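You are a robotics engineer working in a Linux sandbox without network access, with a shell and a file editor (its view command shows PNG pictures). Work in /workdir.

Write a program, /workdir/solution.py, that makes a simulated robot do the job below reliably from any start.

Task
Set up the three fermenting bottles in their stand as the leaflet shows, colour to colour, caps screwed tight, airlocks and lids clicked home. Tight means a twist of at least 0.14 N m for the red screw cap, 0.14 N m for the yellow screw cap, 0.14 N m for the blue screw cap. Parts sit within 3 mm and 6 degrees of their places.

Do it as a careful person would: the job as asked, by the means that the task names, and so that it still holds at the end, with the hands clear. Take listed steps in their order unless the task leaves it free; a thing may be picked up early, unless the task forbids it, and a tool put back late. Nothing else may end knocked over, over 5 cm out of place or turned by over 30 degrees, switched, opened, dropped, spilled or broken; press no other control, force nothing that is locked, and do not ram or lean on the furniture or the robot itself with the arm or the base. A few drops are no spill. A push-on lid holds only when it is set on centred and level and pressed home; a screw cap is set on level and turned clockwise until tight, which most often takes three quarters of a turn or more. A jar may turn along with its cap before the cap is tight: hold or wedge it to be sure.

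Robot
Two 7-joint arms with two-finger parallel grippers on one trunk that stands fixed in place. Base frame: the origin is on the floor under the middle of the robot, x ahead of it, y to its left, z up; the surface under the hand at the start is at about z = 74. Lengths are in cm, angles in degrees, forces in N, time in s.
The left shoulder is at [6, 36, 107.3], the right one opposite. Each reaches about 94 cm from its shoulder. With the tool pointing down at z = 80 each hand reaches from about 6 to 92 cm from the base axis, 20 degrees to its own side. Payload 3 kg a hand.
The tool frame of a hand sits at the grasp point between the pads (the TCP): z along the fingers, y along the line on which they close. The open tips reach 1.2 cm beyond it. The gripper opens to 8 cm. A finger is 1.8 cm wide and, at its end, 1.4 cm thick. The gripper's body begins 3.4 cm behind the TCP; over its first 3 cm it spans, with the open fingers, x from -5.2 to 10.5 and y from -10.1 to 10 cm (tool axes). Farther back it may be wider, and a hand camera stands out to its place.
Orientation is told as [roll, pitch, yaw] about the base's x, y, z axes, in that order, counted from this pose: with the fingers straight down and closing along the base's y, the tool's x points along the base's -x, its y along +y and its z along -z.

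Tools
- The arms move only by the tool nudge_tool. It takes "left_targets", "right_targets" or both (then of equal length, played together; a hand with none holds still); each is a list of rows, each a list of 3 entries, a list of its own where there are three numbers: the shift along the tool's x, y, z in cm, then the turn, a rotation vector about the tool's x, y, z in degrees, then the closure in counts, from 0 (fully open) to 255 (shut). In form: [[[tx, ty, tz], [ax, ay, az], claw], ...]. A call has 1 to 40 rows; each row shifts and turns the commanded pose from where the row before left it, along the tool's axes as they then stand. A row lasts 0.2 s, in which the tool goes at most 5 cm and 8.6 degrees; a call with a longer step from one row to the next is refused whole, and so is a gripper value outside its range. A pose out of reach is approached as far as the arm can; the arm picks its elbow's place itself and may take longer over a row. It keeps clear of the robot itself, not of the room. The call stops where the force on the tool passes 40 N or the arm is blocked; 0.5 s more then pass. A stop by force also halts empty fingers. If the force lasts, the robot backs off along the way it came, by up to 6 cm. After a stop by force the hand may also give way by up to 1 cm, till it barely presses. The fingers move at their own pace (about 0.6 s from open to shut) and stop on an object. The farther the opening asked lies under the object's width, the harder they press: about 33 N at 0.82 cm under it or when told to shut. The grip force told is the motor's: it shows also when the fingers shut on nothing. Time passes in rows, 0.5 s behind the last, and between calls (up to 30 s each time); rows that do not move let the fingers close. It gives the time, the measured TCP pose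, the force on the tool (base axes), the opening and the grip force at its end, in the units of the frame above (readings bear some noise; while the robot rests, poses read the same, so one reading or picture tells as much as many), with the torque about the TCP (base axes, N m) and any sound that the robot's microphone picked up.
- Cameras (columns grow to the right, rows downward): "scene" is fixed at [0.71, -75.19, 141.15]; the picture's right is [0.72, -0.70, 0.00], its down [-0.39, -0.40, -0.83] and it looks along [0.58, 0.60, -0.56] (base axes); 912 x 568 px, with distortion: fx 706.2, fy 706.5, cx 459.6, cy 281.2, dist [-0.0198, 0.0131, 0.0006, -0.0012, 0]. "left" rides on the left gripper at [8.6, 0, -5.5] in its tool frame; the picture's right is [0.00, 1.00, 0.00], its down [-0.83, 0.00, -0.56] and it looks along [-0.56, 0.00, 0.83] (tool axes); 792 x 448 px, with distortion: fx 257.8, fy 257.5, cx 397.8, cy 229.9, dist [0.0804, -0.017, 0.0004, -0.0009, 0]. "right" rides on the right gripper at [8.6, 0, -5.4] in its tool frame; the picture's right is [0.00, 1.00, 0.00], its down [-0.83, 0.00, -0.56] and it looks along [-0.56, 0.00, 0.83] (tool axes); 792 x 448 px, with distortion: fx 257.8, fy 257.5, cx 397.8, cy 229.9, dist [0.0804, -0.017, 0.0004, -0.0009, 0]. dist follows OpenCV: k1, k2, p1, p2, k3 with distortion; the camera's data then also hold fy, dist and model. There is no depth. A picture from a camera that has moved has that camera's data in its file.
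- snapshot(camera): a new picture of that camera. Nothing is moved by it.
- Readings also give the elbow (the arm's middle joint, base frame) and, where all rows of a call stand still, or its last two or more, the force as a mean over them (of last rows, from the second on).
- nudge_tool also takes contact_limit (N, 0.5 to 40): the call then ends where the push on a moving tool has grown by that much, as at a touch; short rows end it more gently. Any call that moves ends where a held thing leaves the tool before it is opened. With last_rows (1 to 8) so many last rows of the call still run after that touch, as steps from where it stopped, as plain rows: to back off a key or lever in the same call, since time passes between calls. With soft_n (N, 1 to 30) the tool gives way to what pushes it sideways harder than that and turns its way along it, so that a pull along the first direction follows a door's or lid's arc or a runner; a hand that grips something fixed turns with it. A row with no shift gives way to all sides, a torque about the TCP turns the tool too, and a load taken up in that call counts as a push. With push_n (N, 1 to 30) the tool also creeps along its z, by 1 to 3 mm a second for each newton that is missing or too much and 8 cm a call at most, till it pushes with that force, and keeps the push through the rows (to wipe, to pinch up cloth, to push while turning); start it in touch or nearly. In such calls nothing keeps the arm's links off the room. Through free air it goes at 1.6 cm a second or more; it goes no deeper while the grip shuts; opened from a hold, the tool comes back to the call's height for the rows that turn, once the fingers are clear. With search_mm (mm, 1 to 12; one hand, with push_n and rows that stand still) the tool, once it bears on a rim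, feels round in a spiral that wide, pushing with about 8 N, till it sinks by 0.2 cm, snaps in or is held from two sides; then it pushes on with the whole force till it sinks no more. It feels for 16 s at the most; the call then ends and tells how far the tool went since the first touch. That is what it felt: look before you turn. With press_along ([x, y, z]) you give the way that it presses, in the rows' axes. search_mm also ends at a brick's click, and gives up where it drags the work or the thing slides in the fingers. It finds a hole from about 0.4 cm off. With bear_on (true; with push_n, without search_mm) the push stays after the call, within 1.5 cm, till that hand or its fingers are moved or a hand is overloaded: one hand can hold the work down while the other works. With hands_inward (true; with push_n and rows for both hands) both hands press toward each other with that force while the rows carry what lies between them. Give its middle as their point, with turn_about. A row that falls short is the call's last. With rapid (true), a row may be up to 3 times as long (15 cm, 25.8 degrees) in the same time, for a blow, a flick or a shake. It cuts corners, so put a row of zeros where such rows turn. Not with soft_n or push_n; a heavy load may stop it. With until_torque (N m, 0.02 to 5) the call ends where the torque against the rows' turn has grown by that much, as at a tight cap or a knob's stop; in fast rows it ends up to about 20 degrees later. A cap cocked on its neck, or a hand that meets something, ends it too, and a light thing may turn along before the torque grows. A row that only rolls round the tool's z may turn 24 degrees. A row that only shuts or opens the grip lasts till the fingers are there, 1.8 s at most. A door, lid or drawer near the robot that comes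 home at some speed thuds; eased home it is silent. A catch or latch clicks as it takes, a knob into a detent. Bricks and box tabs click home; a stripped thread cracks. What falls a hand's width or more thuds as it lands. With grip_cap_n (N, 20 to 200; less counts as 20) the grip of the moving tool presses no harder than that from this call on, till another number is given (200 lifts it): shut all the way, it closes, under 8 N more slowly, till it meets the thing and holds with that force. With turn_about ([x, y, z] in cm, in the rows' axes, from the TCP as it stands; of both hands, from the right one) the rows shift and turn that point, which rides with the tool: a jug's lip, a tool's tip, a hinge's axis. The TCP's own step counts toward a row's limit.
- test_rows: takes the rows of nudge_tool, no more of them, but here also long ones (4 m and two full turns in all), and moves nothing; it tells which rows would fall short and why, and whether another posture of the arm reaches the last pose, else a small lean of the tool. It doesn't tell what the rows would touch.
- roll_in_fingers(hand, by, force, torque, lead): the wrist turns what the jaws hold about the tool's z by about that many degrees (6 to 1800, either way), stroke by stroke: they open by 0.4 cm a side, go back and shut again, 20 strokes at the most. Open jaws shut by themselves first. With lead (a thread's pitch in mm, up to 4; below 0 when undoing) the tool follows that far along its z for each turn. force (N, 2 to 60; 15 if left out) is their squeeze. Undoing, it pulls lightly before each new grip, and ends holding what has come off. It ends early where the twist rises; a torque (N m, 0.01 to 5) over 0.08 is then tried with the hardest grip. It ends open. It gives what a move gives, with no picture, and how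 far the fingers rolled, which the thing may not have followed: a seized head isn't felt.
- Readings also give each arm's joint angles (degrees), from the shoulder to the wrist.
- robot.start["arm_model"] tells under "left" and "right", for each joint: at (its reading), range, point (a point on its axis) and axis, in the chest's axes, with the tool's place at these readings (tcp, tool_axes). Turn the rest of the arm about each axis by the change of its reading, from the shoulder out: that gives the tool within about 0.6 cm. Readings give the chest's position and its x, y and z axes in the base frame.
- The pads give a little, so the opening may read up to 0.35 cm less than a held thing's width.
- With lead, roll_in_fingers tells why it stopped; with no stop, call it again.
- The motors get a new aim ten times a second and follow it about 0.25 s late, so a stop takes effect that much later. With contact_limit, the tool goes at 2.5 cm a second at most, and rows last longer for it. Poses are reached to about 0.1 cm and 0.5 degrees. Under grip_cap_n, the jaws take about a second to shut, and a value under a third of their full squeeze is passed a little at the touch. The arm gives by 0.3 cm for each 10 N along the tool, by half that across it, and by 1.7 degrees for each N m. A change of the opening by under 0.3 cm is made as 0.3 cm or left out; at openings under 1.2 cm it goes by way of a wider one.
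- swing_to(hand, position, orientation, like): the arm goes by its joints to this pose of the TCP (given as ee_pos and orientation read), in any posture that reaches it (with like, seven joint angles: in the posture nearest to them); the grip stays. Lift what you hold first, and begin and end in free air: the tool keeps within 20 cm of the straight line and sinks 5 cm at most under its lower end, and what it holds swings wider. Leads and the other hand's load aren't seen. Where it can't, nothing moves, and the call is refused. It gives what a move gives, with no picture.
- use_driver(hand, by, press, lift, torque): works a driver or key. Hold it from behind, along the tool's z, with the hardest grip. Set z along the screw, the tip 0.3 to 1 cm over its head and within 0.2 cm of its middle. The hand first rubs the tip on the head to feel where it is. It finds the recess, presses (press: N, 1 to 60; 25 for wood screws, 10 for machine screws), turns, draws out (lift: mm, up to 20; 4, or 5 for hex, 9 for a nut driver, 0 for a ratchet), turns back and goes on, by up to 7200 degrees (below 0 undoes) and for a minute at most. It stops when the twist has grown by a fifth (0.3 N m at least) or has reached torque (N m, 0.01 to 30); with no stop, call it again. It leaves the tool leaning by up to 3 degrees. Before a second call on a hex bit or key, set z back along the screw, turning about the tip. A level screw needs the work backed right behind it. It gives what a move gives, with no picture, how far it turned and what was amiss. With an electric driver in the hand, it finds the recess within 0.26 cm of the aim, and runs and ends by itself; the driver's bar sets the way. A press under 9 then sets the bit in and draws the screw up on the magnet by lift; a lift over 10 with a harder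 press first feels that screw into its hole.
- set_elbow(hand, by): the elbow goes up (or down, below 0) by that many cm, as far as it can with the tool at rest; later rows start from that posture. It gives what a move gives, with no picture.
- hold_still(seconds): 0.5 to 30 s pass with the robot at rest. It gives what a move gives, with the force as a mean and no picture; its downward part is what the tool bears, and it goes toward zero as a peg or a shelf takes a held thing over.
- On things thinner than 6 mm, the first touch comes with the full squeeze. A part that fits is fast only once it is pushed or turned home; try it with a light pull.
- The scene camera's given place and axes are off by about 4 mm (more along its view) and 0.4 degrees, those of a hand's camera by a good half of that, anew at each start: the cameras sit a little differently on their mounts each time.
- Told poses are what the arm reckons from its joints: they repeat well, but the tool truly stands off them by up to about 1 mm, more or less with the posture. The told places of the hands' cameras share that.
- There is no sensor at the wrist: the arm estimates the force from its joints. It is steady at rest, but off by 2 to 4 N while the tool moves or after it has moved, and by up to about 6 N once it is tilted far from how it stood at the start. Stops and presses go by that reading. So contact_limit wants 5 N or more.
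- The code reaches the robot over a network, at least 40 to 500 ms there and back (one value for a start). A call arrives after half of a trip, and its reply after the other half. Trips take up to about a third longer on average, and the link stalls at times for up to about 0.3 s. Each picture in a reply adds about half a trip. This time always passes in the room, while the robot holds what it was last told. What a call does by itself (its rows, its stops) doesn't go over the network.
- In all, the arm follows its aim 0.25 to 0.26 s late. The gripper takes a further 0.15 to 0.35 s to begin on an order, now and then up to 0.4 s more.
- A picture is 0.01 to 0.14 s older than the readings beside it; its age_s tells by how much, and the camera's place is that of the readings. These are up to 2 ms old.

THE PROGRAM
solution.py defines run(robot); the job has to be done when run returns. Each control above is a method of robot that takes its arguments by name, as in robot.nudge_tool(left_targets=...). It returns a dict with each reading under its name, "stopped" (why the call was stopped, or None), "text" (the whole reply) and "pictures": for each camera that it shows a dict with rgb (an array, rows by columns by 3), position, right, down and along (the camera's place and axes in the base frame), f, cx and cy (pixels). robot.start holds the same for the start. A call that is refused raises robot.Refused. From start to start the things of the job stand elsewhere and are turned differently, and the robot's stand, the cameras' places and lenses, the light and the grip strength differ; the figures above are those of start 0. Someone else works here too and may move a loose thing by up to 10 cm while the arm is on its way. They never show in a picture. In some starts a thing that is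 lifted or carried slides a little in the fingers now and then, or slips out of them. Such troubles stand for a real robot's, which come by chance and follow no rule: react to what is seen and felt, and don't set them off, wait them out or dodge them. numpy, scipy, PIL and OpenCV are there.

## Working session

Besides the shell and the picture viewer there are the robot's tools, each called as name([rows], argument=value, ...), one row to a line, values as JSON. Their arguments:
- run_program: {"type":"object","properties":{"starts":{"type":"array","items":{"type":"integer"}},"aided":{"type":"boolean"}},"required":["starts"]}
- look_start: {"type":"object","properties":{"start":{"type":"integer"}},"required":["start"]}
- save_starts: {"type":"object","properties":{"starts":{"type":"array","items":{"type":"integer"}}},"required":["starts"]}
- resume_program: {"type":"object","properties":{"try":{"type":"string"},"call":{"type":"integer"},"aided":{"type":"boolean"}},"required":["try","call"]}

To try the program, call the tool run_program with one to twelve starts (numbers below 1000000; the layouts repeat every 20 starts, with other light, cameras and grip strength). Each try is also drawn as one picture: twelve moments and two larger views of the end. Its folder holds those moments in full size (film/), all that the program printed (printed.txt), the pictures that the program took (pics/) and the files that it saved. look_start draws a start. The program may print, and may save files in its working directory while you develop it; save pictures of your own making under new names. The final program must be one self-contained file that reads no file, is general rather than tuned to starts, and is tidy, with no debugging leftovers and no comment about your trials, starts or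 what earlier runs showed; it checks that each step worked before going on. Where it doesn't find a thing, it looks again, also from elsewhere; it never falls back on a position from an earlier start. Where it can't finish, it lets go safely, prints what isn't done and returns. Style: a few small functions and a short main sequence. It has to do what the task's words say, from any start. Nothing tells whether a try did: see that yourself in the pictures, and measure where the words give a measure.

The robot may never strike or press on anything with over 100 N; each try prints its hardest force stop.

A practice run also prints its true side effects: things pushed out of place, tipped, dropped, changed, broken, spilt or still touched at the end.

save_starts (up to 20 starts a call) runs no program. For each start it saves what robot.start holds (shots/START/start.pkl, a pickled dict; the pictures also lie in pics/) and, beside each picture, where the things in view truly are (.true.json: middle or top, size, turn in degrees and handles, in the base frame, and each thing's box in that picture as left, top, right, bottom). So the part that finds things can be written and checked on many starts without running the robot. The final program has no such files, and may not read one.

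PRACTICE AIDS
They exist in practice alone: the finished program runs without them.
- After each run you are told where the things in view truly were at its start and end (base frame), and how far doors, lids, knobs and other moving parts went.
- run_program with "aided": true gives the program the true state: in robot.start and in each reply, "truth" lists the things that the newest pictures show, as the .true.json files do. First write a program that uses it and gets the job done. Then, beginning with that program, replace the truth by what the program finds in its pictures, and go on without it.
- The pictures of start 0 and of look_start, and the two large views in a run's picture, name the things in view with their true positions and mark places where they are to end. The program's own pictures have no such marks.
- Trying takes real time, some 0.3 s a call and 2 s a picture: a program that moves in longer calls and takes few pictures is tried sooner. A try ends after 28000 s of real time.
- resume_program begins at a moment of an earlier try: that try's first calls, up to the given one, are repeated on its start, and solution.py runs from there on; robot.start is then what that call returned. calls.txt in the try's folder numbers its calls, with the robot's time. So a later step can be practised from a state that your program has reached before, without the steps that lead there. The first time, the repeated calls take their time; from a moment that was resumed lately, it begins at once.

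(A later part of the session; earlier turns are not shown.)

```bash
cd /workdir && cat src/c_fit.py src/d_world.py
```

```text
# ---------------------------------------------------------------- fitting outlines to edges

def circle(centre, axis, radius, spacing=0.3):
    """Points on a circle, and its direction at each."""
    u, v = across(axis)
    a = np.linspace(0, 2 * np.pi, max(8, int(2 * np.pi * radius / spacing)), endpoint=False)[:, None]
    return centre + radius * (np.cos(a) * u + np.sin(a) * v), np.cos(a) * v - np.sin(a) * u


def line(start, end, spacing=0.3):
    """Points on a line, short of its ends, and its direction at each."""
    shares = np.linspace(0, 1, max(2, int(np.linalg.norm(end - start) / spacing)) + 2)[1:-1, None]
    return start + shares * (end - start), np.tile(unit(end - start), (len(shares), 1))


def visible_edges(view, curves, hiders):
    points, directions = (np.vstack(side) for side in zip(*curves))
    rays = points - view.eye
    clear = cast(hiders, view.eye, unit(rays))[0] > np.linalg.norm(rays, axis=1) - 0.06
    keep = clear & view.shows(points)
    return points[keep], directions[keep]


def part_edges(view, parts, hiders=()):
    """The rims and side outlines of parts that a view shows."""
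    curves = []
    for part in parts:
        towards = view.eye - part.centre
        towards -= part.axis * (towards @ part.axis)
        distance, towards = np.linalg.norm(towards), unit(towards)
        for outer, inner, low, high, _ in TUBES[part.kind]:
            ends = [part.centre + h * part.axis for h in (low, high)]
            curves += [circle(end, part.axis, r) for end in ends for r in (outer, inner) if r]
            if distance > outer:
                lean = outer / distance
                for side in (-1, 1):
                    out = lean * towards + side * np.sqrt(1 - lean ** 2) * np.cross(part.axis, towards)
                    curves.append(line(*(end + (outer + 0.002) * out for end in ends), 0.2))
    return visible_edges(view, curves, [*parts, *hiders])


def nearest_edges(view, pixels, normals, reach):
    """How far along each normal the picture has an edge, and how clear that is (0 to 1)."""
    along = np.arange(-reach - 1, reach + 1.01, 0.5)
    strips = (pixels[:, None] + along[:, None] * normals[:, None]).astype(np.float32)
    profile = cv2.remap(view.rgb, strips, None, cv2.INTER_CUBIC, borderMode=cv2.BORDER_REPLICATE)
    slope = np.linalg.norm(profile[:, 2:] - profile[:, :-2], axis=2)
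    before, here, after, along = slope[:, :-2], slope[:, 1:-1], slope[:, 2:], along[2:-2]
    peaks = here * ((here >= before) & (here > after))
    best = np.arange(len(pixels)), np.argmax(np.sqrt(peaks) * np.exp(-0.5 * (along / reach) ** 2), 1)
    between = 0.25 * (before - after) / np.minimum(before - 2 * here + after, -1e-6)
    return along[best[1]] + np.clip(between[best], -0.5, 0.5), ramp(peaks[best], 0.012, 0.04)


def fit_edges(views, edges, pivot, basis, spread, reaches):
    """Moves a rigid outline onto the pictures' edges.

    spread is how far off it may be: three shifts and three turns about pivot, in the rows of basis, and
    with six more also the camera's fix. Returns the shift, the turn and the share of the outline found.
    """
    pairs = [(v, e) for v, e in zip(views, edges) if len(e[0])]
    spread, first_fix = np.array(spread, float), views[0].camera.fix
    x = np.zeros(len(spread))
    if not pairs:
        return np.zeros(3), np.eye(3), 0.0

    def pixels(x, step=0.0):
        views[0].camera.fix = first_fix + (x[6:] if len(x) > 6 else 0)
        turned = turn(x[3:6] @ basis).T
        return np.vstack([v.project((p + step * d - pivot) @ turned + pivot + x[:3] @ basis) for v, (p, d) in pairs])

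    cuts = np.cumsum([len(e[0]) for _, e in pairs])[:-1]
    for reach in reaches:
        start = pixels(x)
        normals = unit(pixels(x, 0.02) - start)[:, ::-1] * [1, -1]
        found = [nearest_edges(v, p, n, reach) for (v, _), p, n in zip(pairs, np.split(start, cuts), np.split(normals, cuts))]
        miss, clear = np.hstack(found)
        slopes = np.array([((pixels(x + 1e-3 * e) - start) * normals).sum(1) / 1e-3 for e in np.eye(len(x))])
        for _ in range(4):
            weights = 0.25 * clear / (1 + (3 * miss / reach) ** 2)
            change = np.linalg.solve(slopes * weights @ slopes.T + np.diag(spread ** -2), slopes * weights @ miss - x / spread ** 2)
            x, miss = x + change, miss - change @ slopes
    pixels(x)
    return x[:3] @ basis, turn(x[3:6] @ basis), float(np.mean(clear * (abs(miss) < 1)))


def refine(views, parts, spread, reaches=(4, 3, 2, 2), basis=np.eye(3), hiders=()):
    """The last of some rigidly joined parts, after fitting them all to the edges."""
    last = parts[-1]
    edges = [part_edges(v, parts, hiders) for v in views]
    shift, turned, found = fit_edges(views, edges, last.centre, basis, spread, reaches)
    return replace(last, centre=last.centre + shift, axis=turned @ last.axis, score=found)


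@dataclass
class Stand:
    """The middle of the stand's top, and the heading from the red hole to the blue one."""
    top: np.ndarray
    yaw: float
    score: float = 0.0

    def at(self, along, aside=0.0):
        return self.top + np.multiply.outer(along, heading(self.yaw)) + np.multiply.outer(aside, heading(self.yaw + 90))

    def border(self, along, aside, length, width, lift=0.0):
        corners = self.at(along + length / 2 * np.array([-1, 1, 1, -1]), aside + width / 2 * np.array([-1, -1, 1, 1]))
        return [line(a + lift * UP, b + lift * UP, 0.5) for a, b in zip(corners, np.roll(corners, 1, 0))]

    def block(self, size):
        """Points all through a block of that size under this top."""
        along, aside = grid(*(np.linspace(-s / 2, s / 2, int(s / 0.6) + 1) for s in size[:2])).reshape(-1, 2).T
        return np.vstack([self.at(along, aside) - depth * UP for depth in (0, size[2] / 2)])

    def refined(self, views, spread, reaches, hiders=()):
        curves = self.border(0, 0, *STAND_SIZE[:2])
        for along in HOLE.values():
            curves += [circle(self.at(along), UP, HOLE_RADIUS, 0.5), *self.border(along, STRIP_ASIDE, 6, 1, 0.05)]
        edges = [visible_edges(v, curves, hiders) for v in views]
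        shift, turned, found = fit_edges(views, edges, self.top, np.eye(3), spread, reaches)
        return Stand(self.top + shift, self.yaw + azimuth(turned[:, 0]), found)


def find_stand(views):
    """The stand, by its row of red, yellow and blue strips; None where there is none."""
    def strips(stand):
        spots = {c: stand.at(HOLE[c] + np.linspace(-2.5, 2.5, 9), STRIP_ASIDE)[None] for c in COLOURS}
        return sum(min(v.sample(v.maps[c], spots[c]).mean() for c in COLOURS) for v in views)

    guesses = []
    for view in views:
        reds, blues = ([view.at_height(r, TABLE + STAND_SIZE[2]) for r in view.blobs(c)] for c in ("red", "blue"))
        for red, blue in ((r, b) for r in reds for b in blues if abs(apart(r, b) - 16) < 2):
            yaw = azimuth(blue - red)
            guesses.append(Stand((red + blue) / 2 - STRIP_ASIDE * heading(yaw + 90), yaw))
    fits = [g.refined(views, [2, 2, 1e-3, 1e-3, 1e-3, 5], (6, 5, 4, 3)) for g in sorted(guesses, key=strips)[-5:]]
    return max((f for f in fits if strips(f) > 0.5), key=lambda f: f.score, default=None)


# ---------------------------------------------------------------- what is on the table

CELL = 0.5
FLOOR_PLAN = grid(np.arange(20, 105, CELL), np.arange(-100, 70, CELL), [TABLE])[:, :, 0]
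LEAFLET_RISE, LEAFLET_DEPTH, WALL_GAP = 29.5, 10.0, 0.5
RACK_SIZE, RACK_PITCH = np.array([17.5, 4.5, 2.5]), 6.2


def overhead(views, images, height=0.0):
    """The mean of the views' images over the floor plan, at a height above the table."""
    plan = FLOOR_PLAN + height * UP
    shown = np.array([v.shows(plan) for v in views])
    return (shown * [v.sample(i, plan) for v, i in zip(views, images)]).sum(0) / np.maximum(shown.sum(0), 1)


def backdrop(views, stand):
    """The feet of the leaflet and of the wall (two points each), from where the table gives way to white."""
    white = overhead(views, [v.maps["paper"] for v in views])
    rise = np.roll(white, -1, 0) - np.roll(white, 2, 0)
    xs, ys = FLOOR_PLAN[:, 0, 0], FLOOR_PLAN[0, :, 1]
    middle = np.searchsorted(ys, stand.top[1])
    tracks = xs[:, None] + np.linspace(-0.12, 0.12, 25)[:, None, None] * (ys - ys[middle])
    lines = ndimage.map_coordinates(rise, np.broadcast_arrays((tracks - xs[0]) / CELL, np.arange(len(ys))), order=1)
    right, left = (np.cumsum(half[..., :80] - 0.45, -1) for half in (lines[..., middle::-1], lines[..., middle:]))
    front = peak(np.where(xs > stand.top[0], right.max(-1) + left.max(-1) - 0.5 * xs, -np.inf))
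    back = peak(np.where(xs > xs[front[1]] + LEAFLET_DEPTH, lines.sum(-1), -np.inf))
    ends = [middle - right[front].argmax() - 1, middle + left[front].argmax() + 1]
    return [np.array([[track[i], ys[i], TABLE] for i in span])
            for track, span in ((tracks[front], ends), (tracks[back] + WALL_GAP, [0, -1]))]


def sheet(foot, top, spacing):
    """Points all over a four-sided sheet that is swept from the line foot by the vector top."""
    along, up = (np.linspace(0, 1, int(np.linalg.norm(v) / spacing) + 2) for v in (foot[1] - foot[0], top))
    return (foot[0] + grid(along, up) @ [foot[1] - foot[0], top]).reshape(-1, 3)


def agreement(views, points):
    """How well the views agree on the fine detail at a level array of points (0 to 1)."""
    total, squares, count = 0, 0, 0
    for view in views:
        shown = cv2.erode(view.shows(points).astype(np.float32), np.ones((7, 7)))
        flat = np.log(view.sample(view.rgb, points) + 0.03)
        detail = (flat - cv2.GaussianBlur(flat, (0, 0), 1.5)) * shown[..., None]
        detail /= np.sqrt(cv2.GaussianBlur((detail ** 2).sum(-1), (0, 0), 1.5) + 6e-4)[..., None]
        total, squares, count = total + detail, squares + (detail ** 2).sum(-1), count + shown
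    return cv2.GaussianBlur(((total ** 2).sum(-1) - squares) / np.maximum(count * (count - 1), 12), (0, 0), 1.5)


def relief(views):
    """Points on whatever stands on the table: where the views agree better than elsewhere on the same rays."""
    space = FLOOR_PLAN + np.arange(28)[:, None, None, None] * UP
    scores = np.array([agreement(views, level) for level in space])
    likely = (scores > 0.3) & (scores == scores.max(0))
    points, scores, beaten = space[likely], scores[likely], 0
    for view in views:
        shown, best = view.shows(points), np.zeros(view.rgb.shape[:2])
        columns, rows = view.project(points[shown]).astype(int).T
        np.maximum.at(best, (rows, columns), scores[shown])
        best = cv2.dilate(best, np.ones((3, 3)))
        beaten += np.bincount(np.flatnonzero(shown), best[rows, columns] > scores[shown] + 0.15, len(points))
    points = points[(beaten < 2) & (points[:, 2] > TABLE + 1) & (points[:, 2] < TABLE + 9)]  # higher ones are false matches
    squat = points * [1, 1, 0.25]
    return points[cKDTree(squat).query_ball_point(squat, 1.2, return_length=True) >= 18]


def rack(views, near):
    """Points on the dark rack, which is too plain for relief but has a row of three holes."""
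    light = overhead(views, [v.rgb[..., 0] for v in views], RACK_SIZE[2]) + 0.02
    dots = 1 - light / ndimage.minimum_filter(light, footprint=abs(np.hypot(*np.ogrid[-3:4, -3:4]) - 2.7) < 0.6)
    cells = np.argwhere((dots > 0.1) & near(FLOOR_PLAN))
    pairs = cells[cKDTree(cells).query_pairs(2.1 * RACK_PITCH / CELL, output_type="ndarray")]
    rows = [(np.mean([dots[tuple(c)] for c in (a, b, (a + b) // 2)]), FLOOR_PLAN[tuple(a)], FLOOR_PLAN[tuple(b)])
            for a, b in pairs if np.linalg.norm(a - b) > 1.85 * RACK_PITCH / CELL]
    score, a, b = max(rows, key=lambda row: row[0], default=(0, UP, UP))
    log("RACK", round(score, 2), (a + b) / 2)  # DBG
    return Stand((a + b) / 2 + RACK_SIZE[2] * UP, azimuth(b - a)).block(RACK_SIZE) if score > 0.4 else np.empty((0, 3))


def skin(part):
    """Points all over a part."""
    tubes = [(2.7, 0, -6.3, 1.6, 0), (1.7, 0, 1.6, 6.3, 0)] if part.kind == "bottle" else TUBES[part.kind]
    return np.vstack([circle(part.centre + h * part.axis, part.axis, outer, 0.6)[0]
                      for outer, _, low, high, _ in tubes for h in np.linspace(low, high, int(high - low) + 2)])


def resting_axes(kind, fallen):
    lying = list(heading(np.arange(0, 360, 20.0)))
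    return lying if kind == "airlock" else [UP] + lying * (fallen and kind != "ring")


@dataclass
class World:
    """The stand, the loose and the mounted parts, all else that is in the hands' way, and spots on the table."""
    stand: Stand
    leaflet: np.ndarray = None
    wall: np.ndarray = None
    clutter: np.ndarray = None
    spots: np.ndarray = None
    loose: list = field(default_factory=list)
    stacks: dict = field(default_factory=lambda: {c: [] for c in COLOURS})

    def open_table(self, points):
        """Which points lie where a loose part can: before the wall, and beside the stand and the leaflet."""
        x, y = points[..., 0], points[..., 1]
        local = (points - self.stand.top) @ heading(self.stand.yaw + np.array([0, 90])).T
        behind = (x > np.interp(y, *self.leaflet.T[1::-1]) - 0.5) & (y > self.leaflet[0, 1]) & (y < self.leaflet[1, 1])
        inside = (x > 20) & (x < self.wall[:, 0].max()) & (apart(points, self.stand.top) < 100)
        return inside & ~behind & (abs(local) > STAND_SIZE[:2] / 2).any(-1)

    def find_parts(self, views, fallen=False):
        """Gives each part that is not mounted yet the place that suits it best, one part to a place."""
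        wanted = [(k, "white" if k == "bell" else c) for c in COLOURS for k in STEPS[len(self.stacks[c]):]]
        offers = [p for k, c in sorted(set(wanted)) for p in candidates(views, k, c, resting_axes(k, fallen), self.open_table)]
        offers += [replace(p, score=p.score + 0.1) for p in (confirm(views, known) for known in self.loose)]
        self.loose = []
        for part in sorted(offers, key=lambda p: 0.004 * max(0, apart(p.centre, self.stand.top) - 50) - p.score):
            free = all(apart(part.centre, p.centre) > 0.8 * (RADIUS[part.kind] + RADIUS[p.kind]) for p in self.loose)
            if part.score > 0.6 and free and (part.kind, part.colour) in wanted:
                wanted.remove((part.kind, part.colour))
                self.loose.append(part)

    def find_clutter(self, views):
        tops = relief(views)
        tops = tops[self.open_table(tops)]
        known = cKDTree(np.vstack([self.stand.block(STAND_SIZE), *map(skin, self.loose)])[:, :2])
        tops = tops[known.query(tops[:, :2])[0] > 2]
        columns = [tops[tops[:, 2] - d > TABLE] - d * UP for d in np.arange(0, 9, 1.5)]
        self.clutter = np.vstack([*columns, rack(views, self.open_table)])

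    def follow_stand(self, views):
        """Should the stand have been moved, moves what is mounted along with it."""
        stand, holes = find_stand(views), np.array([HOLE[c] for c in COLOURS])
        log("STAND", stand, self.stand)  # DBG
        if stand and stand.score > 0.5 and apart(stand.at(holes), self.stand.at(holes)).max() > 0.6:
            self.stand = stand
            for colour, place in zip(COLOURS, stand.at(holes)):
                self.centre_stack(colour, place)

    def centre_stack(self, colour, place):
        for part in self.stacks[colour]:
            part.centre = np.append(place[:2], part.centre[2])

    def find_spots(self):
        """Places between the parts, which are sure to be on the table."""
        places = np.array([p.centre[:2] for p in self.loose] + [self.stand.top[:2]])
        middles = np.unique(4 * np.round((places + places[:, None]).reshape(-1, 2) / 8), axis=0)
        spots = np.insert(middles, 2, TABLE, axis=1)
        self.spots = spots[self.open_table(spots) & (spots[:, 0] > places[:, 0].min() + 3)]

    def obstacles(self, without=()):
        parts = [p for p in self.loose + sum(self.stacks.values(), []) if p not in without]
        slant, back = np.array([LEAFLET_DEPTH, 0, LEAFLET_RISE]), np.array([LEAFLET_DEPTH + 6, 0, 0])
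        room = [sheet(self.leaflet, slant, 0.8), sheet(self.leaflet, back, 1.0), sheet(self.wall, 60 * UP, 1.0)]
        points = np.vstack([*room, self.clutter, self.stand.block(STAND_SIZE), *map(skin, parts)])
        return cKDTree(points, leafsize=32, compact_nodes=False, balanced_tree=False)

    def seat(self, kind, colour):
        """Where a part belongs: on the axis of what is mounted already."""
        stack = self.stacks[colour]
        x, y, _ = stack[-1].centre if stack else self.stand.at(HOLE[colour])
        return Part(kind, "white" if kind == "bell" else colour, np.array([x, y, TABLE + SEAT[kind]]), UP)

    def loose_for(self, seat):
        parts = [p for p in self.loose if (p.kind, p.colour) == (seat.kind, seat.colour)]
        if not parts:
            raise Failed(f"the {seat} is not to be seen")
        return parts

    def stack_for(self, part):
        """The colour of the stack that a part is meant for."""
        return part.colour if part.colour in COLOURS else min(COLOURS, key=lambda c: len(self.stacks[c]))

    def ahead(self, kind):
        """The world as it will be once all parts of this kind are mounted, but with those still lying about too."""
        step = STEPS.index(kind)
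        stacks = {c: [self.seat(k, c) for k in STEPS[:step + 1]] for c in COLOURS}
        return replace(self, stacks=stacks, loose=[p for p in self.loose if p.kind in STEPS[step:]])
```

```bash
cd /workdir && cat src/e_arm.py src/f_plan.py
```

```text
# ---------------------------------------------------------------- moving

# A pose is [x, y, z, roll, pitch, yaw] of the TCP; its yaw counts on past a half turn, as the wrist does.

FAST, SLOW, CREEP = (4.5, 8.0), (1.2, 5.0), (0.4, 3.0)  # cm and degrees to a row
GIVE = 0.04  # cm that the tool falls behind its aim for each N that it presses
# The links; the wrist lies FLANGE behind the TCP and CRANK aside, and the forearm has a KINK (radians).
UPPER_ARM, FOREARM, KINK, FLANGE, CRANK = 32.7, 39.3, 0.21, 20.7, 8.8
# Balls that fill the forearm: from the wrist, along the forearm and along the wrist's hinge.
LIMB, LIMB_RADIUS = np.array([(0, 0), (0, 7), (0, -7), (-9, 7), (-9, -7), (-18, 3), (-18, -3)]), 5.5


class Failed(Exception):
    """A step did not work."""


def frame(poses):
    """The tool's axes at poses, as columns."""
    turned = Rotation.from_euler("xyz", poses[..., 3:].reshape(-1, 3), degrees=True).as_matrix()
    return (turned * [-1, 1, -1]).reshape(*poses.shape[:-1], 3, 3)


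def raised(poses, height):
    return poses + np.multiply.outer(height, [0, 0, 1, 0, 0, 0])


def spun(poses, clockwise):
    return poses - np.multiply.outer(clockwise, [0, 0, 0, 0, 0, 1])


def trail(poses, step, swing):
    """Poses from the first through all the others, at most step cm and swing degrees apart."""
    way = [poses[0]]
    for start, end in zip(poses, poses[1:]):
        count = max(np.linalg.norm((end - start).reshape(2, 3), axis=1) / [step, swing])
        way.extend(np.linspace(start, end, int(count) + 2)[1:])
    return np.array(way)


def carried(poses, points):
    """Where points of the tool frame are at poses."""
    return poses[..., None, :3] + points @ np.swapaxes(frame(poses), -1, -2)


def in_tool(pose, part):
    return replace(part, centre=(part.centre - pose[:3]) @ frame(pose), axis=part.axis @ frame(pose))


def in_room(pose, part):
    return replace(part, centre=pose[:3] + frame(pose) @ part.centre, axis=frame(pose) @ part.axis)


def endwise(held):
    return abs(held.axis[1]) > 0.7


def span(held):
    """The opening at which the fingers hold a part."""
    return 2 * HALF[held.kind] if endwise(held) else WIDTH[held.kind]


class Arm:
    """One arm with its gripper and camera.

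    aim is the commanded pose, held the part in the fingers (in the tool frame), shunned the poses that went wrong.
    """

    def __init__(self, robot, side):
        self.robot, self.side, self.sign = robot, side, 1 if side == "left" else -1
        self.shoulder = np.add(robot.start["chest position"], robot.start["arm_model"][side]["point"][0])
        self.camera = Camera(robot.start["pictures"][side])
        self.reply, self.claw, self.held, self.heard = robot.start, 0, None, ""
        self.aim, self.home, self.shunned = self.pose, self.read("joint angles").tolist(), []

    def read(self, name):
        return np.array(self.reply[f"{self.side}_{name}"], float)

    @property
    def pose(self):
        pose = np.append(self.read("ee_pos") + self.camera.offset, self.read("orientation"))
        return self.wound(pose, self.sign * (self.read("joint angles")[6] + 45))

    @property
    def crept(self):
        """How far the upper arm has turned about itself."""
        return abs(self.read("joint angles")[2])

    def rows(self, poses, pace):
        way = trail([self.aim, *poses], *pace)
        back = np.swapaxes(frame(way[:-1]), 1, 2)
        shifts = (back @ np.diff(way[:, :3], axis=0)[..., None])[..., 0]
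        turns = Rotation.from_matrix(back @ frame(way[1:])).as_rotvec(degrees=True)
        return [[s, t, self.claw] for s, t in zip(shifts.tolist(), turns.tolist())]

    def can_follow(self, poses):
        answer = self.robot.test_rows(**{f"{self.side}_targets": self.rows(poses, (25, 28))})
        note_test(self, poses, answer)  # DBG
        return f"{self.side} hand would fall short" not in answer

    def move(self, pose, pace=SLOW, **options):
        """Sends the tool straight toward a pose; tells whether it was stopped on the way."""
        rows = self.rows([pose], pace)
        while rows:
            self.reply = self.robot.nudge_tool(**{f"{self.side}_targets": rows[:40]}, **options)
            self.heard += self.reply.get("heard", "")
            rows = [] if self.reply["stopped"] else rows[40:]
        self.aim = self.pose if self.reply["stopped"] else pose
        show(self, pose, options)  # DBG
        if self.held and self.read("opening") < span(self.held) - 0.6:
            part, self.held = self.held, None
            raise Failed(f"the {part} slipped out of the fingers")
        return bool(self.reply["stopped"])

    def go(self, *poses, pace=SLOW):
        """Moves through free air, where the tool shows how far off the reckoned aim is."""
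        for pose in poses:
            if abs(pose - self.aim).max() > 0.2:
                stopped, miss = self.move(pose, pace), self.pose - pose
                if stopped or np.linalg.norm(miss[:3]) > 1.5:
                    self.aim = self.pose
                    self.shunned.append(pose)
                    raise Failed(f"the {self.side} arm did not get where it was sent")
                self.aim = pose + miss * (1 if abs(miss).max() > 2 or abs(miss[:3]).max() > 0.2 else 0.3)

    def swing(self, pose):
        """Goes to a pose by the joints, into the posture that the arm began in."""
        try:
            self.reply = self.robot.swing_to(hand=self.side, position=(pose[:3] - self.camera.offset).tolist(),
                                             orientation=pose[3:].tolist(), like=self.home)
        except self.robot.Refused as refusal:
            raise Failed(f"the {self.side} arm cannot swing back") from refusal
        self.aim = self.pose
        show(self, pose, {"wing": 1})  # DBG

    def lower(self, pose):
        """Moves down to a pose, or until the tool rests on something; returns how far it stayed above."""
        for _ in range(5):
            before = self.pose[2]
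            if not self.move(pose, CREEP, contact_limit=6):
                break
            self.aim = raised(pose, self.pose[2] - pose[2])
            if before - self.pose[2] < 0.1:
                break
        return self.pose[2] - pose[2]

    def press(self, force, clockwise=0.0):
        """Sets the aim deeper or higher so that the tool bears down with about that force."""
        deeper = np.clip(GIVE * (force - self.read("wrist_force")[2]), -0.3, 0.6)
        if self.move(spun(raised(self.aim, -deeper), clockwise), (0.2, 8)):
            raise Failed(f"the {self.side} hand pressed too hard")

    def grip(self, width):
        self.claw = int(255 * (1 - min(width, 8) / 8))
        self.move(self.aim)

    def release(self, width):
        """Takes the push off, then opens the fingers."""
        if np.linalg.norm((self.pose - self.aim)[:3]) > 0.15:
            self.move(self.pose)
        self.held = None
        self.grip(width)

    def look(self):
        picture = self.robot.snapshot(camera=self.side)["pictures"][self.side]
        fingers = hand_balls(self.read("opening"))[:10]
        fingers[:, :3] = carried(self.pose, fingers[:, :3])
        keep(self, picture, fingers)  # DBG
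        return View(picture, self.camera, fingers)

    def balls(self):
        """Balls that fill the hand and what it holds."""
        hand, held = hand_balls(self.read("opening")), self.held
        if held is None:
            return hand
        radius, half = RADIUS[held.kind], HALF[held.kind]
        heights = np.linspace(-1, 1, int(2 * half / radius) + 1) * max(half - 0.7 * radius, 0)
        return np.vstack([hand, [[*(held.centre + h * held.axis), radius] for h in heights]])

    def posture(self, poses):
        """How the arm stands at poses with its elbow up: the wrist's place and the forearm's direction."""
        fingers = frame(poses)[..., 2]
        flange = poses[..., :3] - FLANGE * fingers - self.shoulder
        forearm = flange * [1, 1, 0] - 30 * UP
        for _ in range(4):
            wrist = flange - CRANK * square_to(fingers, forearm)
            reach = np.linalg.norm(wrist, axis=-1, keepdims=True)
            corner = np.arccos(np.clip((reach ** 2 + FOREARM ** 2 - UPPER_ARM ** 2) / (2 * FOREARM * reach), -1, 1))
            slope = corner + KINK - np.arcsin(wrist[..., 2:] / reach)
            forearm = np.cos(slope) * unit(wrist * [1, 1, 0]) - np.sin(slope) * UP
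        return wrist + self.shoulder, forearm

    def twist(self, poses):
        """How far the last joint stands from the middle of its range."""
        back = -np.einsum("...i,...ij", self.posture(poses)[1], frame(poses))
        rough = poses[..., 5] - azimuth(poses[..., :3] - self.shoulder)
        return rough + wrapped(azimuth(back) - rough) + 45 * self.sign

    def wound(self, poses, twist=0):
        """The same poses, with their yaws counted so that the last joint stands nearest to that twist."""
        return spun(poses, 360 * np.round((self.twist(poses) - twist) / 360))

    def strain(self, poses):
        """A cost that rises toward the ends of the arm's reach and of the wrist's joints, and near shunned poses."""
        (wrist, forearm), fingers = self.posture(poses), frame(poses)[..., 2]
        reach, bend = np.linalg.norm(wrist - self.shoulder, axis=-1), angle(forearm, fingers)
        roll = angle(square_to(forearm, fingers), square_to(forearm, -UP))
        margins = np.array([(72 - reach) / 1.2, (reach - 20) / 3, (142 - roll) / 8, (bend - 16) / 7,
                            (156 - abs(self.twist(poses))) / 10, (42 + self.sign * poses[..., 1]) / 6])
        again = sum((abs(poses - pose) < [5, 5, 20, 9, 9, 35]).all(-1) for pose in self.shunned)
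        return 4 * np.exp(-margins.clip(-9)).sum(0) + 1.5 * again

    def clearance(self, obstacles, poses, balls):
        """For each pose, how near the forearm and the balls of the tool frame come to anything."""
        wrist, forearm = self.posture(poses)
        limb = wrist[..., None, :] + LIMB @ np.stack([forearm, unit(np.cross(forearm, frame(poses)[..., 2]))], -2)
        points = np.concatenate([carried(poses, balls[:, :3]), limb], -2)
        gaps = obstacles.query(points, eps=0.2, distance_upper_bound=10)[0]
        gaps[..., 10:HAND] = np.minimum(gaps, points[..., 2] - TABLE)[..., 10:HAND]
        hand, forearm = gaps[..., :len(balls)] - balls[:, 3], gaps[..., len(balls):] - LIMB_RADIUS
        return np.minimum(hand.min(-1), forearm.min(-1) / 2)  # the elbow wanders, so the forearm needs more room


# ---------------------------------------------------------------- planning

# Where a part is held: how far up its axis, and how far beyond the TCP that point lies.
HOLD = {"bottle": (5.0, 0), "ring": (0.15, 0.8), "cap": (-0.1, 0.5), "airlock": (0.7, 0), "bell": (1.05, 0.6), "lid": (0.05, 0.5)}
PLAY, ROOMY = 1.2, 2.3  # how much wider than a part the fingers open, on the table and at the stand
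HOVER = 6.0
EASY, AWKWARD, TOO_DEAR = 2.0, 3.5, 9.0
YAWS, PITCHES = np.arange(0, 360, 10.0), (-36, -26, -20, -12, 0, 12, 20, 28, 36, 46)


def ranked(arm, obstacles, poses, opening):
    """(cost, pose) for coming down on each of the poses with the fingers at that opening, the cheapest first."""
    poses = arm.wound(poses)
    costs = arm.strain(poses) + 0.002 * abs(arm.twist(poses)) + 0.012 * abs(poses[:, 4])
    poses, costs = poses[costs < TOO_DEAR], costs[costs < TOO_DEAR]
    if len(poses):
        descents = raised(poses[:, None], np.linspace(0, HOVER, 3))
        costs += 6 * np.exp(-arm.clearance(obstacles, descents, hand_balls(opening)).min(1) / 0.6)
    return [(costs[i], poses[i]) for i in costs.argsort() if costs[i] < TOO_DEAR]


def posed(pitch, yaws):
    return grid([0.0], [0], [0], [0], [pitch], yaws).reshape(-1, 6)


def grasps(part, pitch, yaws):
    """Poses at which the fingers hold a part, with their tips clear of the table."""
    poses = posed(pitch, yaws)
    height, depth = (0, 0) if endwise(in_tool(poses[0], part)) else HOLD[part.kind]
    poses[:, :3] = part.centre + height * part.axis - depth * frame(poses)[..., 2]
    lowest = 1.2 * np.cos(np.radians(pitch)) + 0.9 * abs(np.sin(np.radians(pitch)))
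    poses[:, 2] = np.maximum(poses[:, 2], TABLE + 0.2 + lowest)
    return poses


def ways_to_grasp(arms, world, part):
    """(cost, arm, ranked grasps) for each way in which the part can sit in the fingers, the cheapest first."""
    obstacles, found = world.obstacles([part]), []
    sides = range(0, 360, 180 if part.kind == "bottle" else 90)
    for yaws in [[azimuth(part.axis) + side] for side in sides] if part.lying else [YAWS]:
        for poses in (grasps(part, pitch, yaws) for pitch in PITCHES):
            held = in_tool(poses[0], part)
            found += [(picks[0][0] + endwise(held), arm, picks) for arm in arms
                      if (picks := ranked(arm, obstacles, poses, span(held) + PLAY))]
    return sorted(found, key=lambda way: way[0])


def upright_pitch(held):
    return np.degrees(np.arctan2(held.axis[0], -held.axis[2]))


def settings(held, centre, pitch, yaws):
    """Poses that bring a held part's middle to a place."""
    poses = posed(pitch, yaws)
    poses[:, :3] = centre - frame(poses) @ held.centre
    return poses


def ways_to_seat(arm, obstacles, held, seat):
    """Ranked poses that set the held part on its seat; dearer where the hand hides the seat from the camera."""
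    pitch = upright_pitch(held)
    if endwise(held) or abs(pitch) > 80:
        return []
    puts = ranked(arm, obstacles, settings(held, seat.centre, pitch, YAWS), span(held) + ROOMY)
    return [(cost + AWKWARD * (pitch > 55), pose) for cost, pose in puts]


def plans(arms, world, part, colour):
    """(cost, arm, ranked grasps, ranked poses on the seat) for mounting a part in one go, the cheapest first."""
    obstacles, seat, found = world.obstacles(world.stacks[colour]), world.seat(part.kind, colour), []
    for cost, arm, picks in ways_to_grasp(arms, world, part):
        if len(found) < 6 and (puts := ways_to_seat(arm, obstacles, in_tool(picks[0][1], part), seat)):
            found.append((cost + puts[0][0], arm, picks, puts))
    return sorted(found, key=lambda plan: plan[0])


def cheapest(options):
    return options[0][0] if options else TOO_DEAR


def resting_pitch(held):
    """The pitch at which the held part can be put on the table: upright where that is possible."""
    pitch = upright_pitch(held)
    if endwise(held):
        return 0.0
    return pitch if abs(pitch) < 55 and held.kind != "airlock" else pitch - np.copysign(90, pitch)


def ways_to_put_aside(arms, arm, world):
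    """Ranked poses that put the held part on free table, from where it is easy to mount."""
    held, pitch, obstacles, found = arm.held, resting_pitch(arm.held), world.obstacles(), []
    later, part, colour = world.ahead(held.kind), in_room(posed(pitch, [0])[0], held), world.stack_for(held)
    room = obstacles.query(world.spots + 2 * UP)[0].clip(max=8) - 0.03 * apart(world.spots, world.stand.top)
    for spot in world.spots[np.argsort(-room)[:12]]:
        poses = settings(held, spot + UP * (RADIUS if part.lying else HALF)[held.kind], pitch, YAWS[::3])
        for cost, pose in ranked(arm, obstacles, poses, span(held) + PLAY)[:8 if part.lying else 1]:
            found.append((cost + cheapest(plans(arms, later, in_room(pose, held), colour)), pose))
        found.sort(key=lambda way: way[0])
        if cheapest(found) < EASY:
            break
    return found


def longest_stroke(arm, world, cap):
    """The longest clockwise turn that the hand can make on a cap: its degrees and its first pose."""
    free = ranked(arm, world.obstacles(world.stacks[cap.colour]), grasps(cap, 0, YAWS), WIDTH["cap"] + ROOMY)
    poses = sorted((pose for cost, pose in free if cost < EASY), key=lambda pose: pose[5])
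    runs = np.split(np.reshape(poses, (-1, 6)), np.flatnonzero(np.diff([pose[5] for pose in poses]) > 11) + 1)
    run = max(runs, key=len)
    return (run[-1, 5] - run[0, 5], run[-1]) if len(run) else (0, None)


def routes(arm, obstacles, goal):
    """Ways to a pose, up, across and down, perhaps drawn back on the way and tilting at another yaw; the safest first."""
    ways, balls = [], arm.balls()
    for height, farthest in grid([99, 104, 109], [100, 70, 60, 50, 40]).reshape(-1, 2):
        ends = np.array([arm.aim, goal])
        ends[:, 0], ends[:, 2] = ends[:, 0].clip(max=farthest), ends[:, 2].clip(min=height)
        ways.append([*ends, goal])
        for yaw in np.add.outer(ends[:, 5], [-45, 0, 45]).ravel() if np.ptp(ends[:, 4]) > 40 else []:
            corners = np.linspace(*ends, 4)
            corners[1:3, 4], corners[1:3, 5] = ends[:, 4], yaw
            ways.append([*corners, goal])

    def cost(way):
        poses = trail([arm.aim, *way], 2.5, 12)
        return 6 * np.exp(-arm.clearance(obstacles, poses, balls) / 1.2).sum() + arm.strain(poses).max() + 0.02 * len(poses)

    return sorted(ways, key=cost)


def reachable(arm, world, choices):
    """The cheapest of the ranked poses that the arm confirms it can come down on, or None."""
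    obstacles = world.obstacles()
    for _, pose in choices[:1] + choices[1:12:2]:
        if any(arm.can_follow([*way, pose]) for way in routes(arm, obstacles, raised(pose, HOVER))[:7:6]):
            return pose
```

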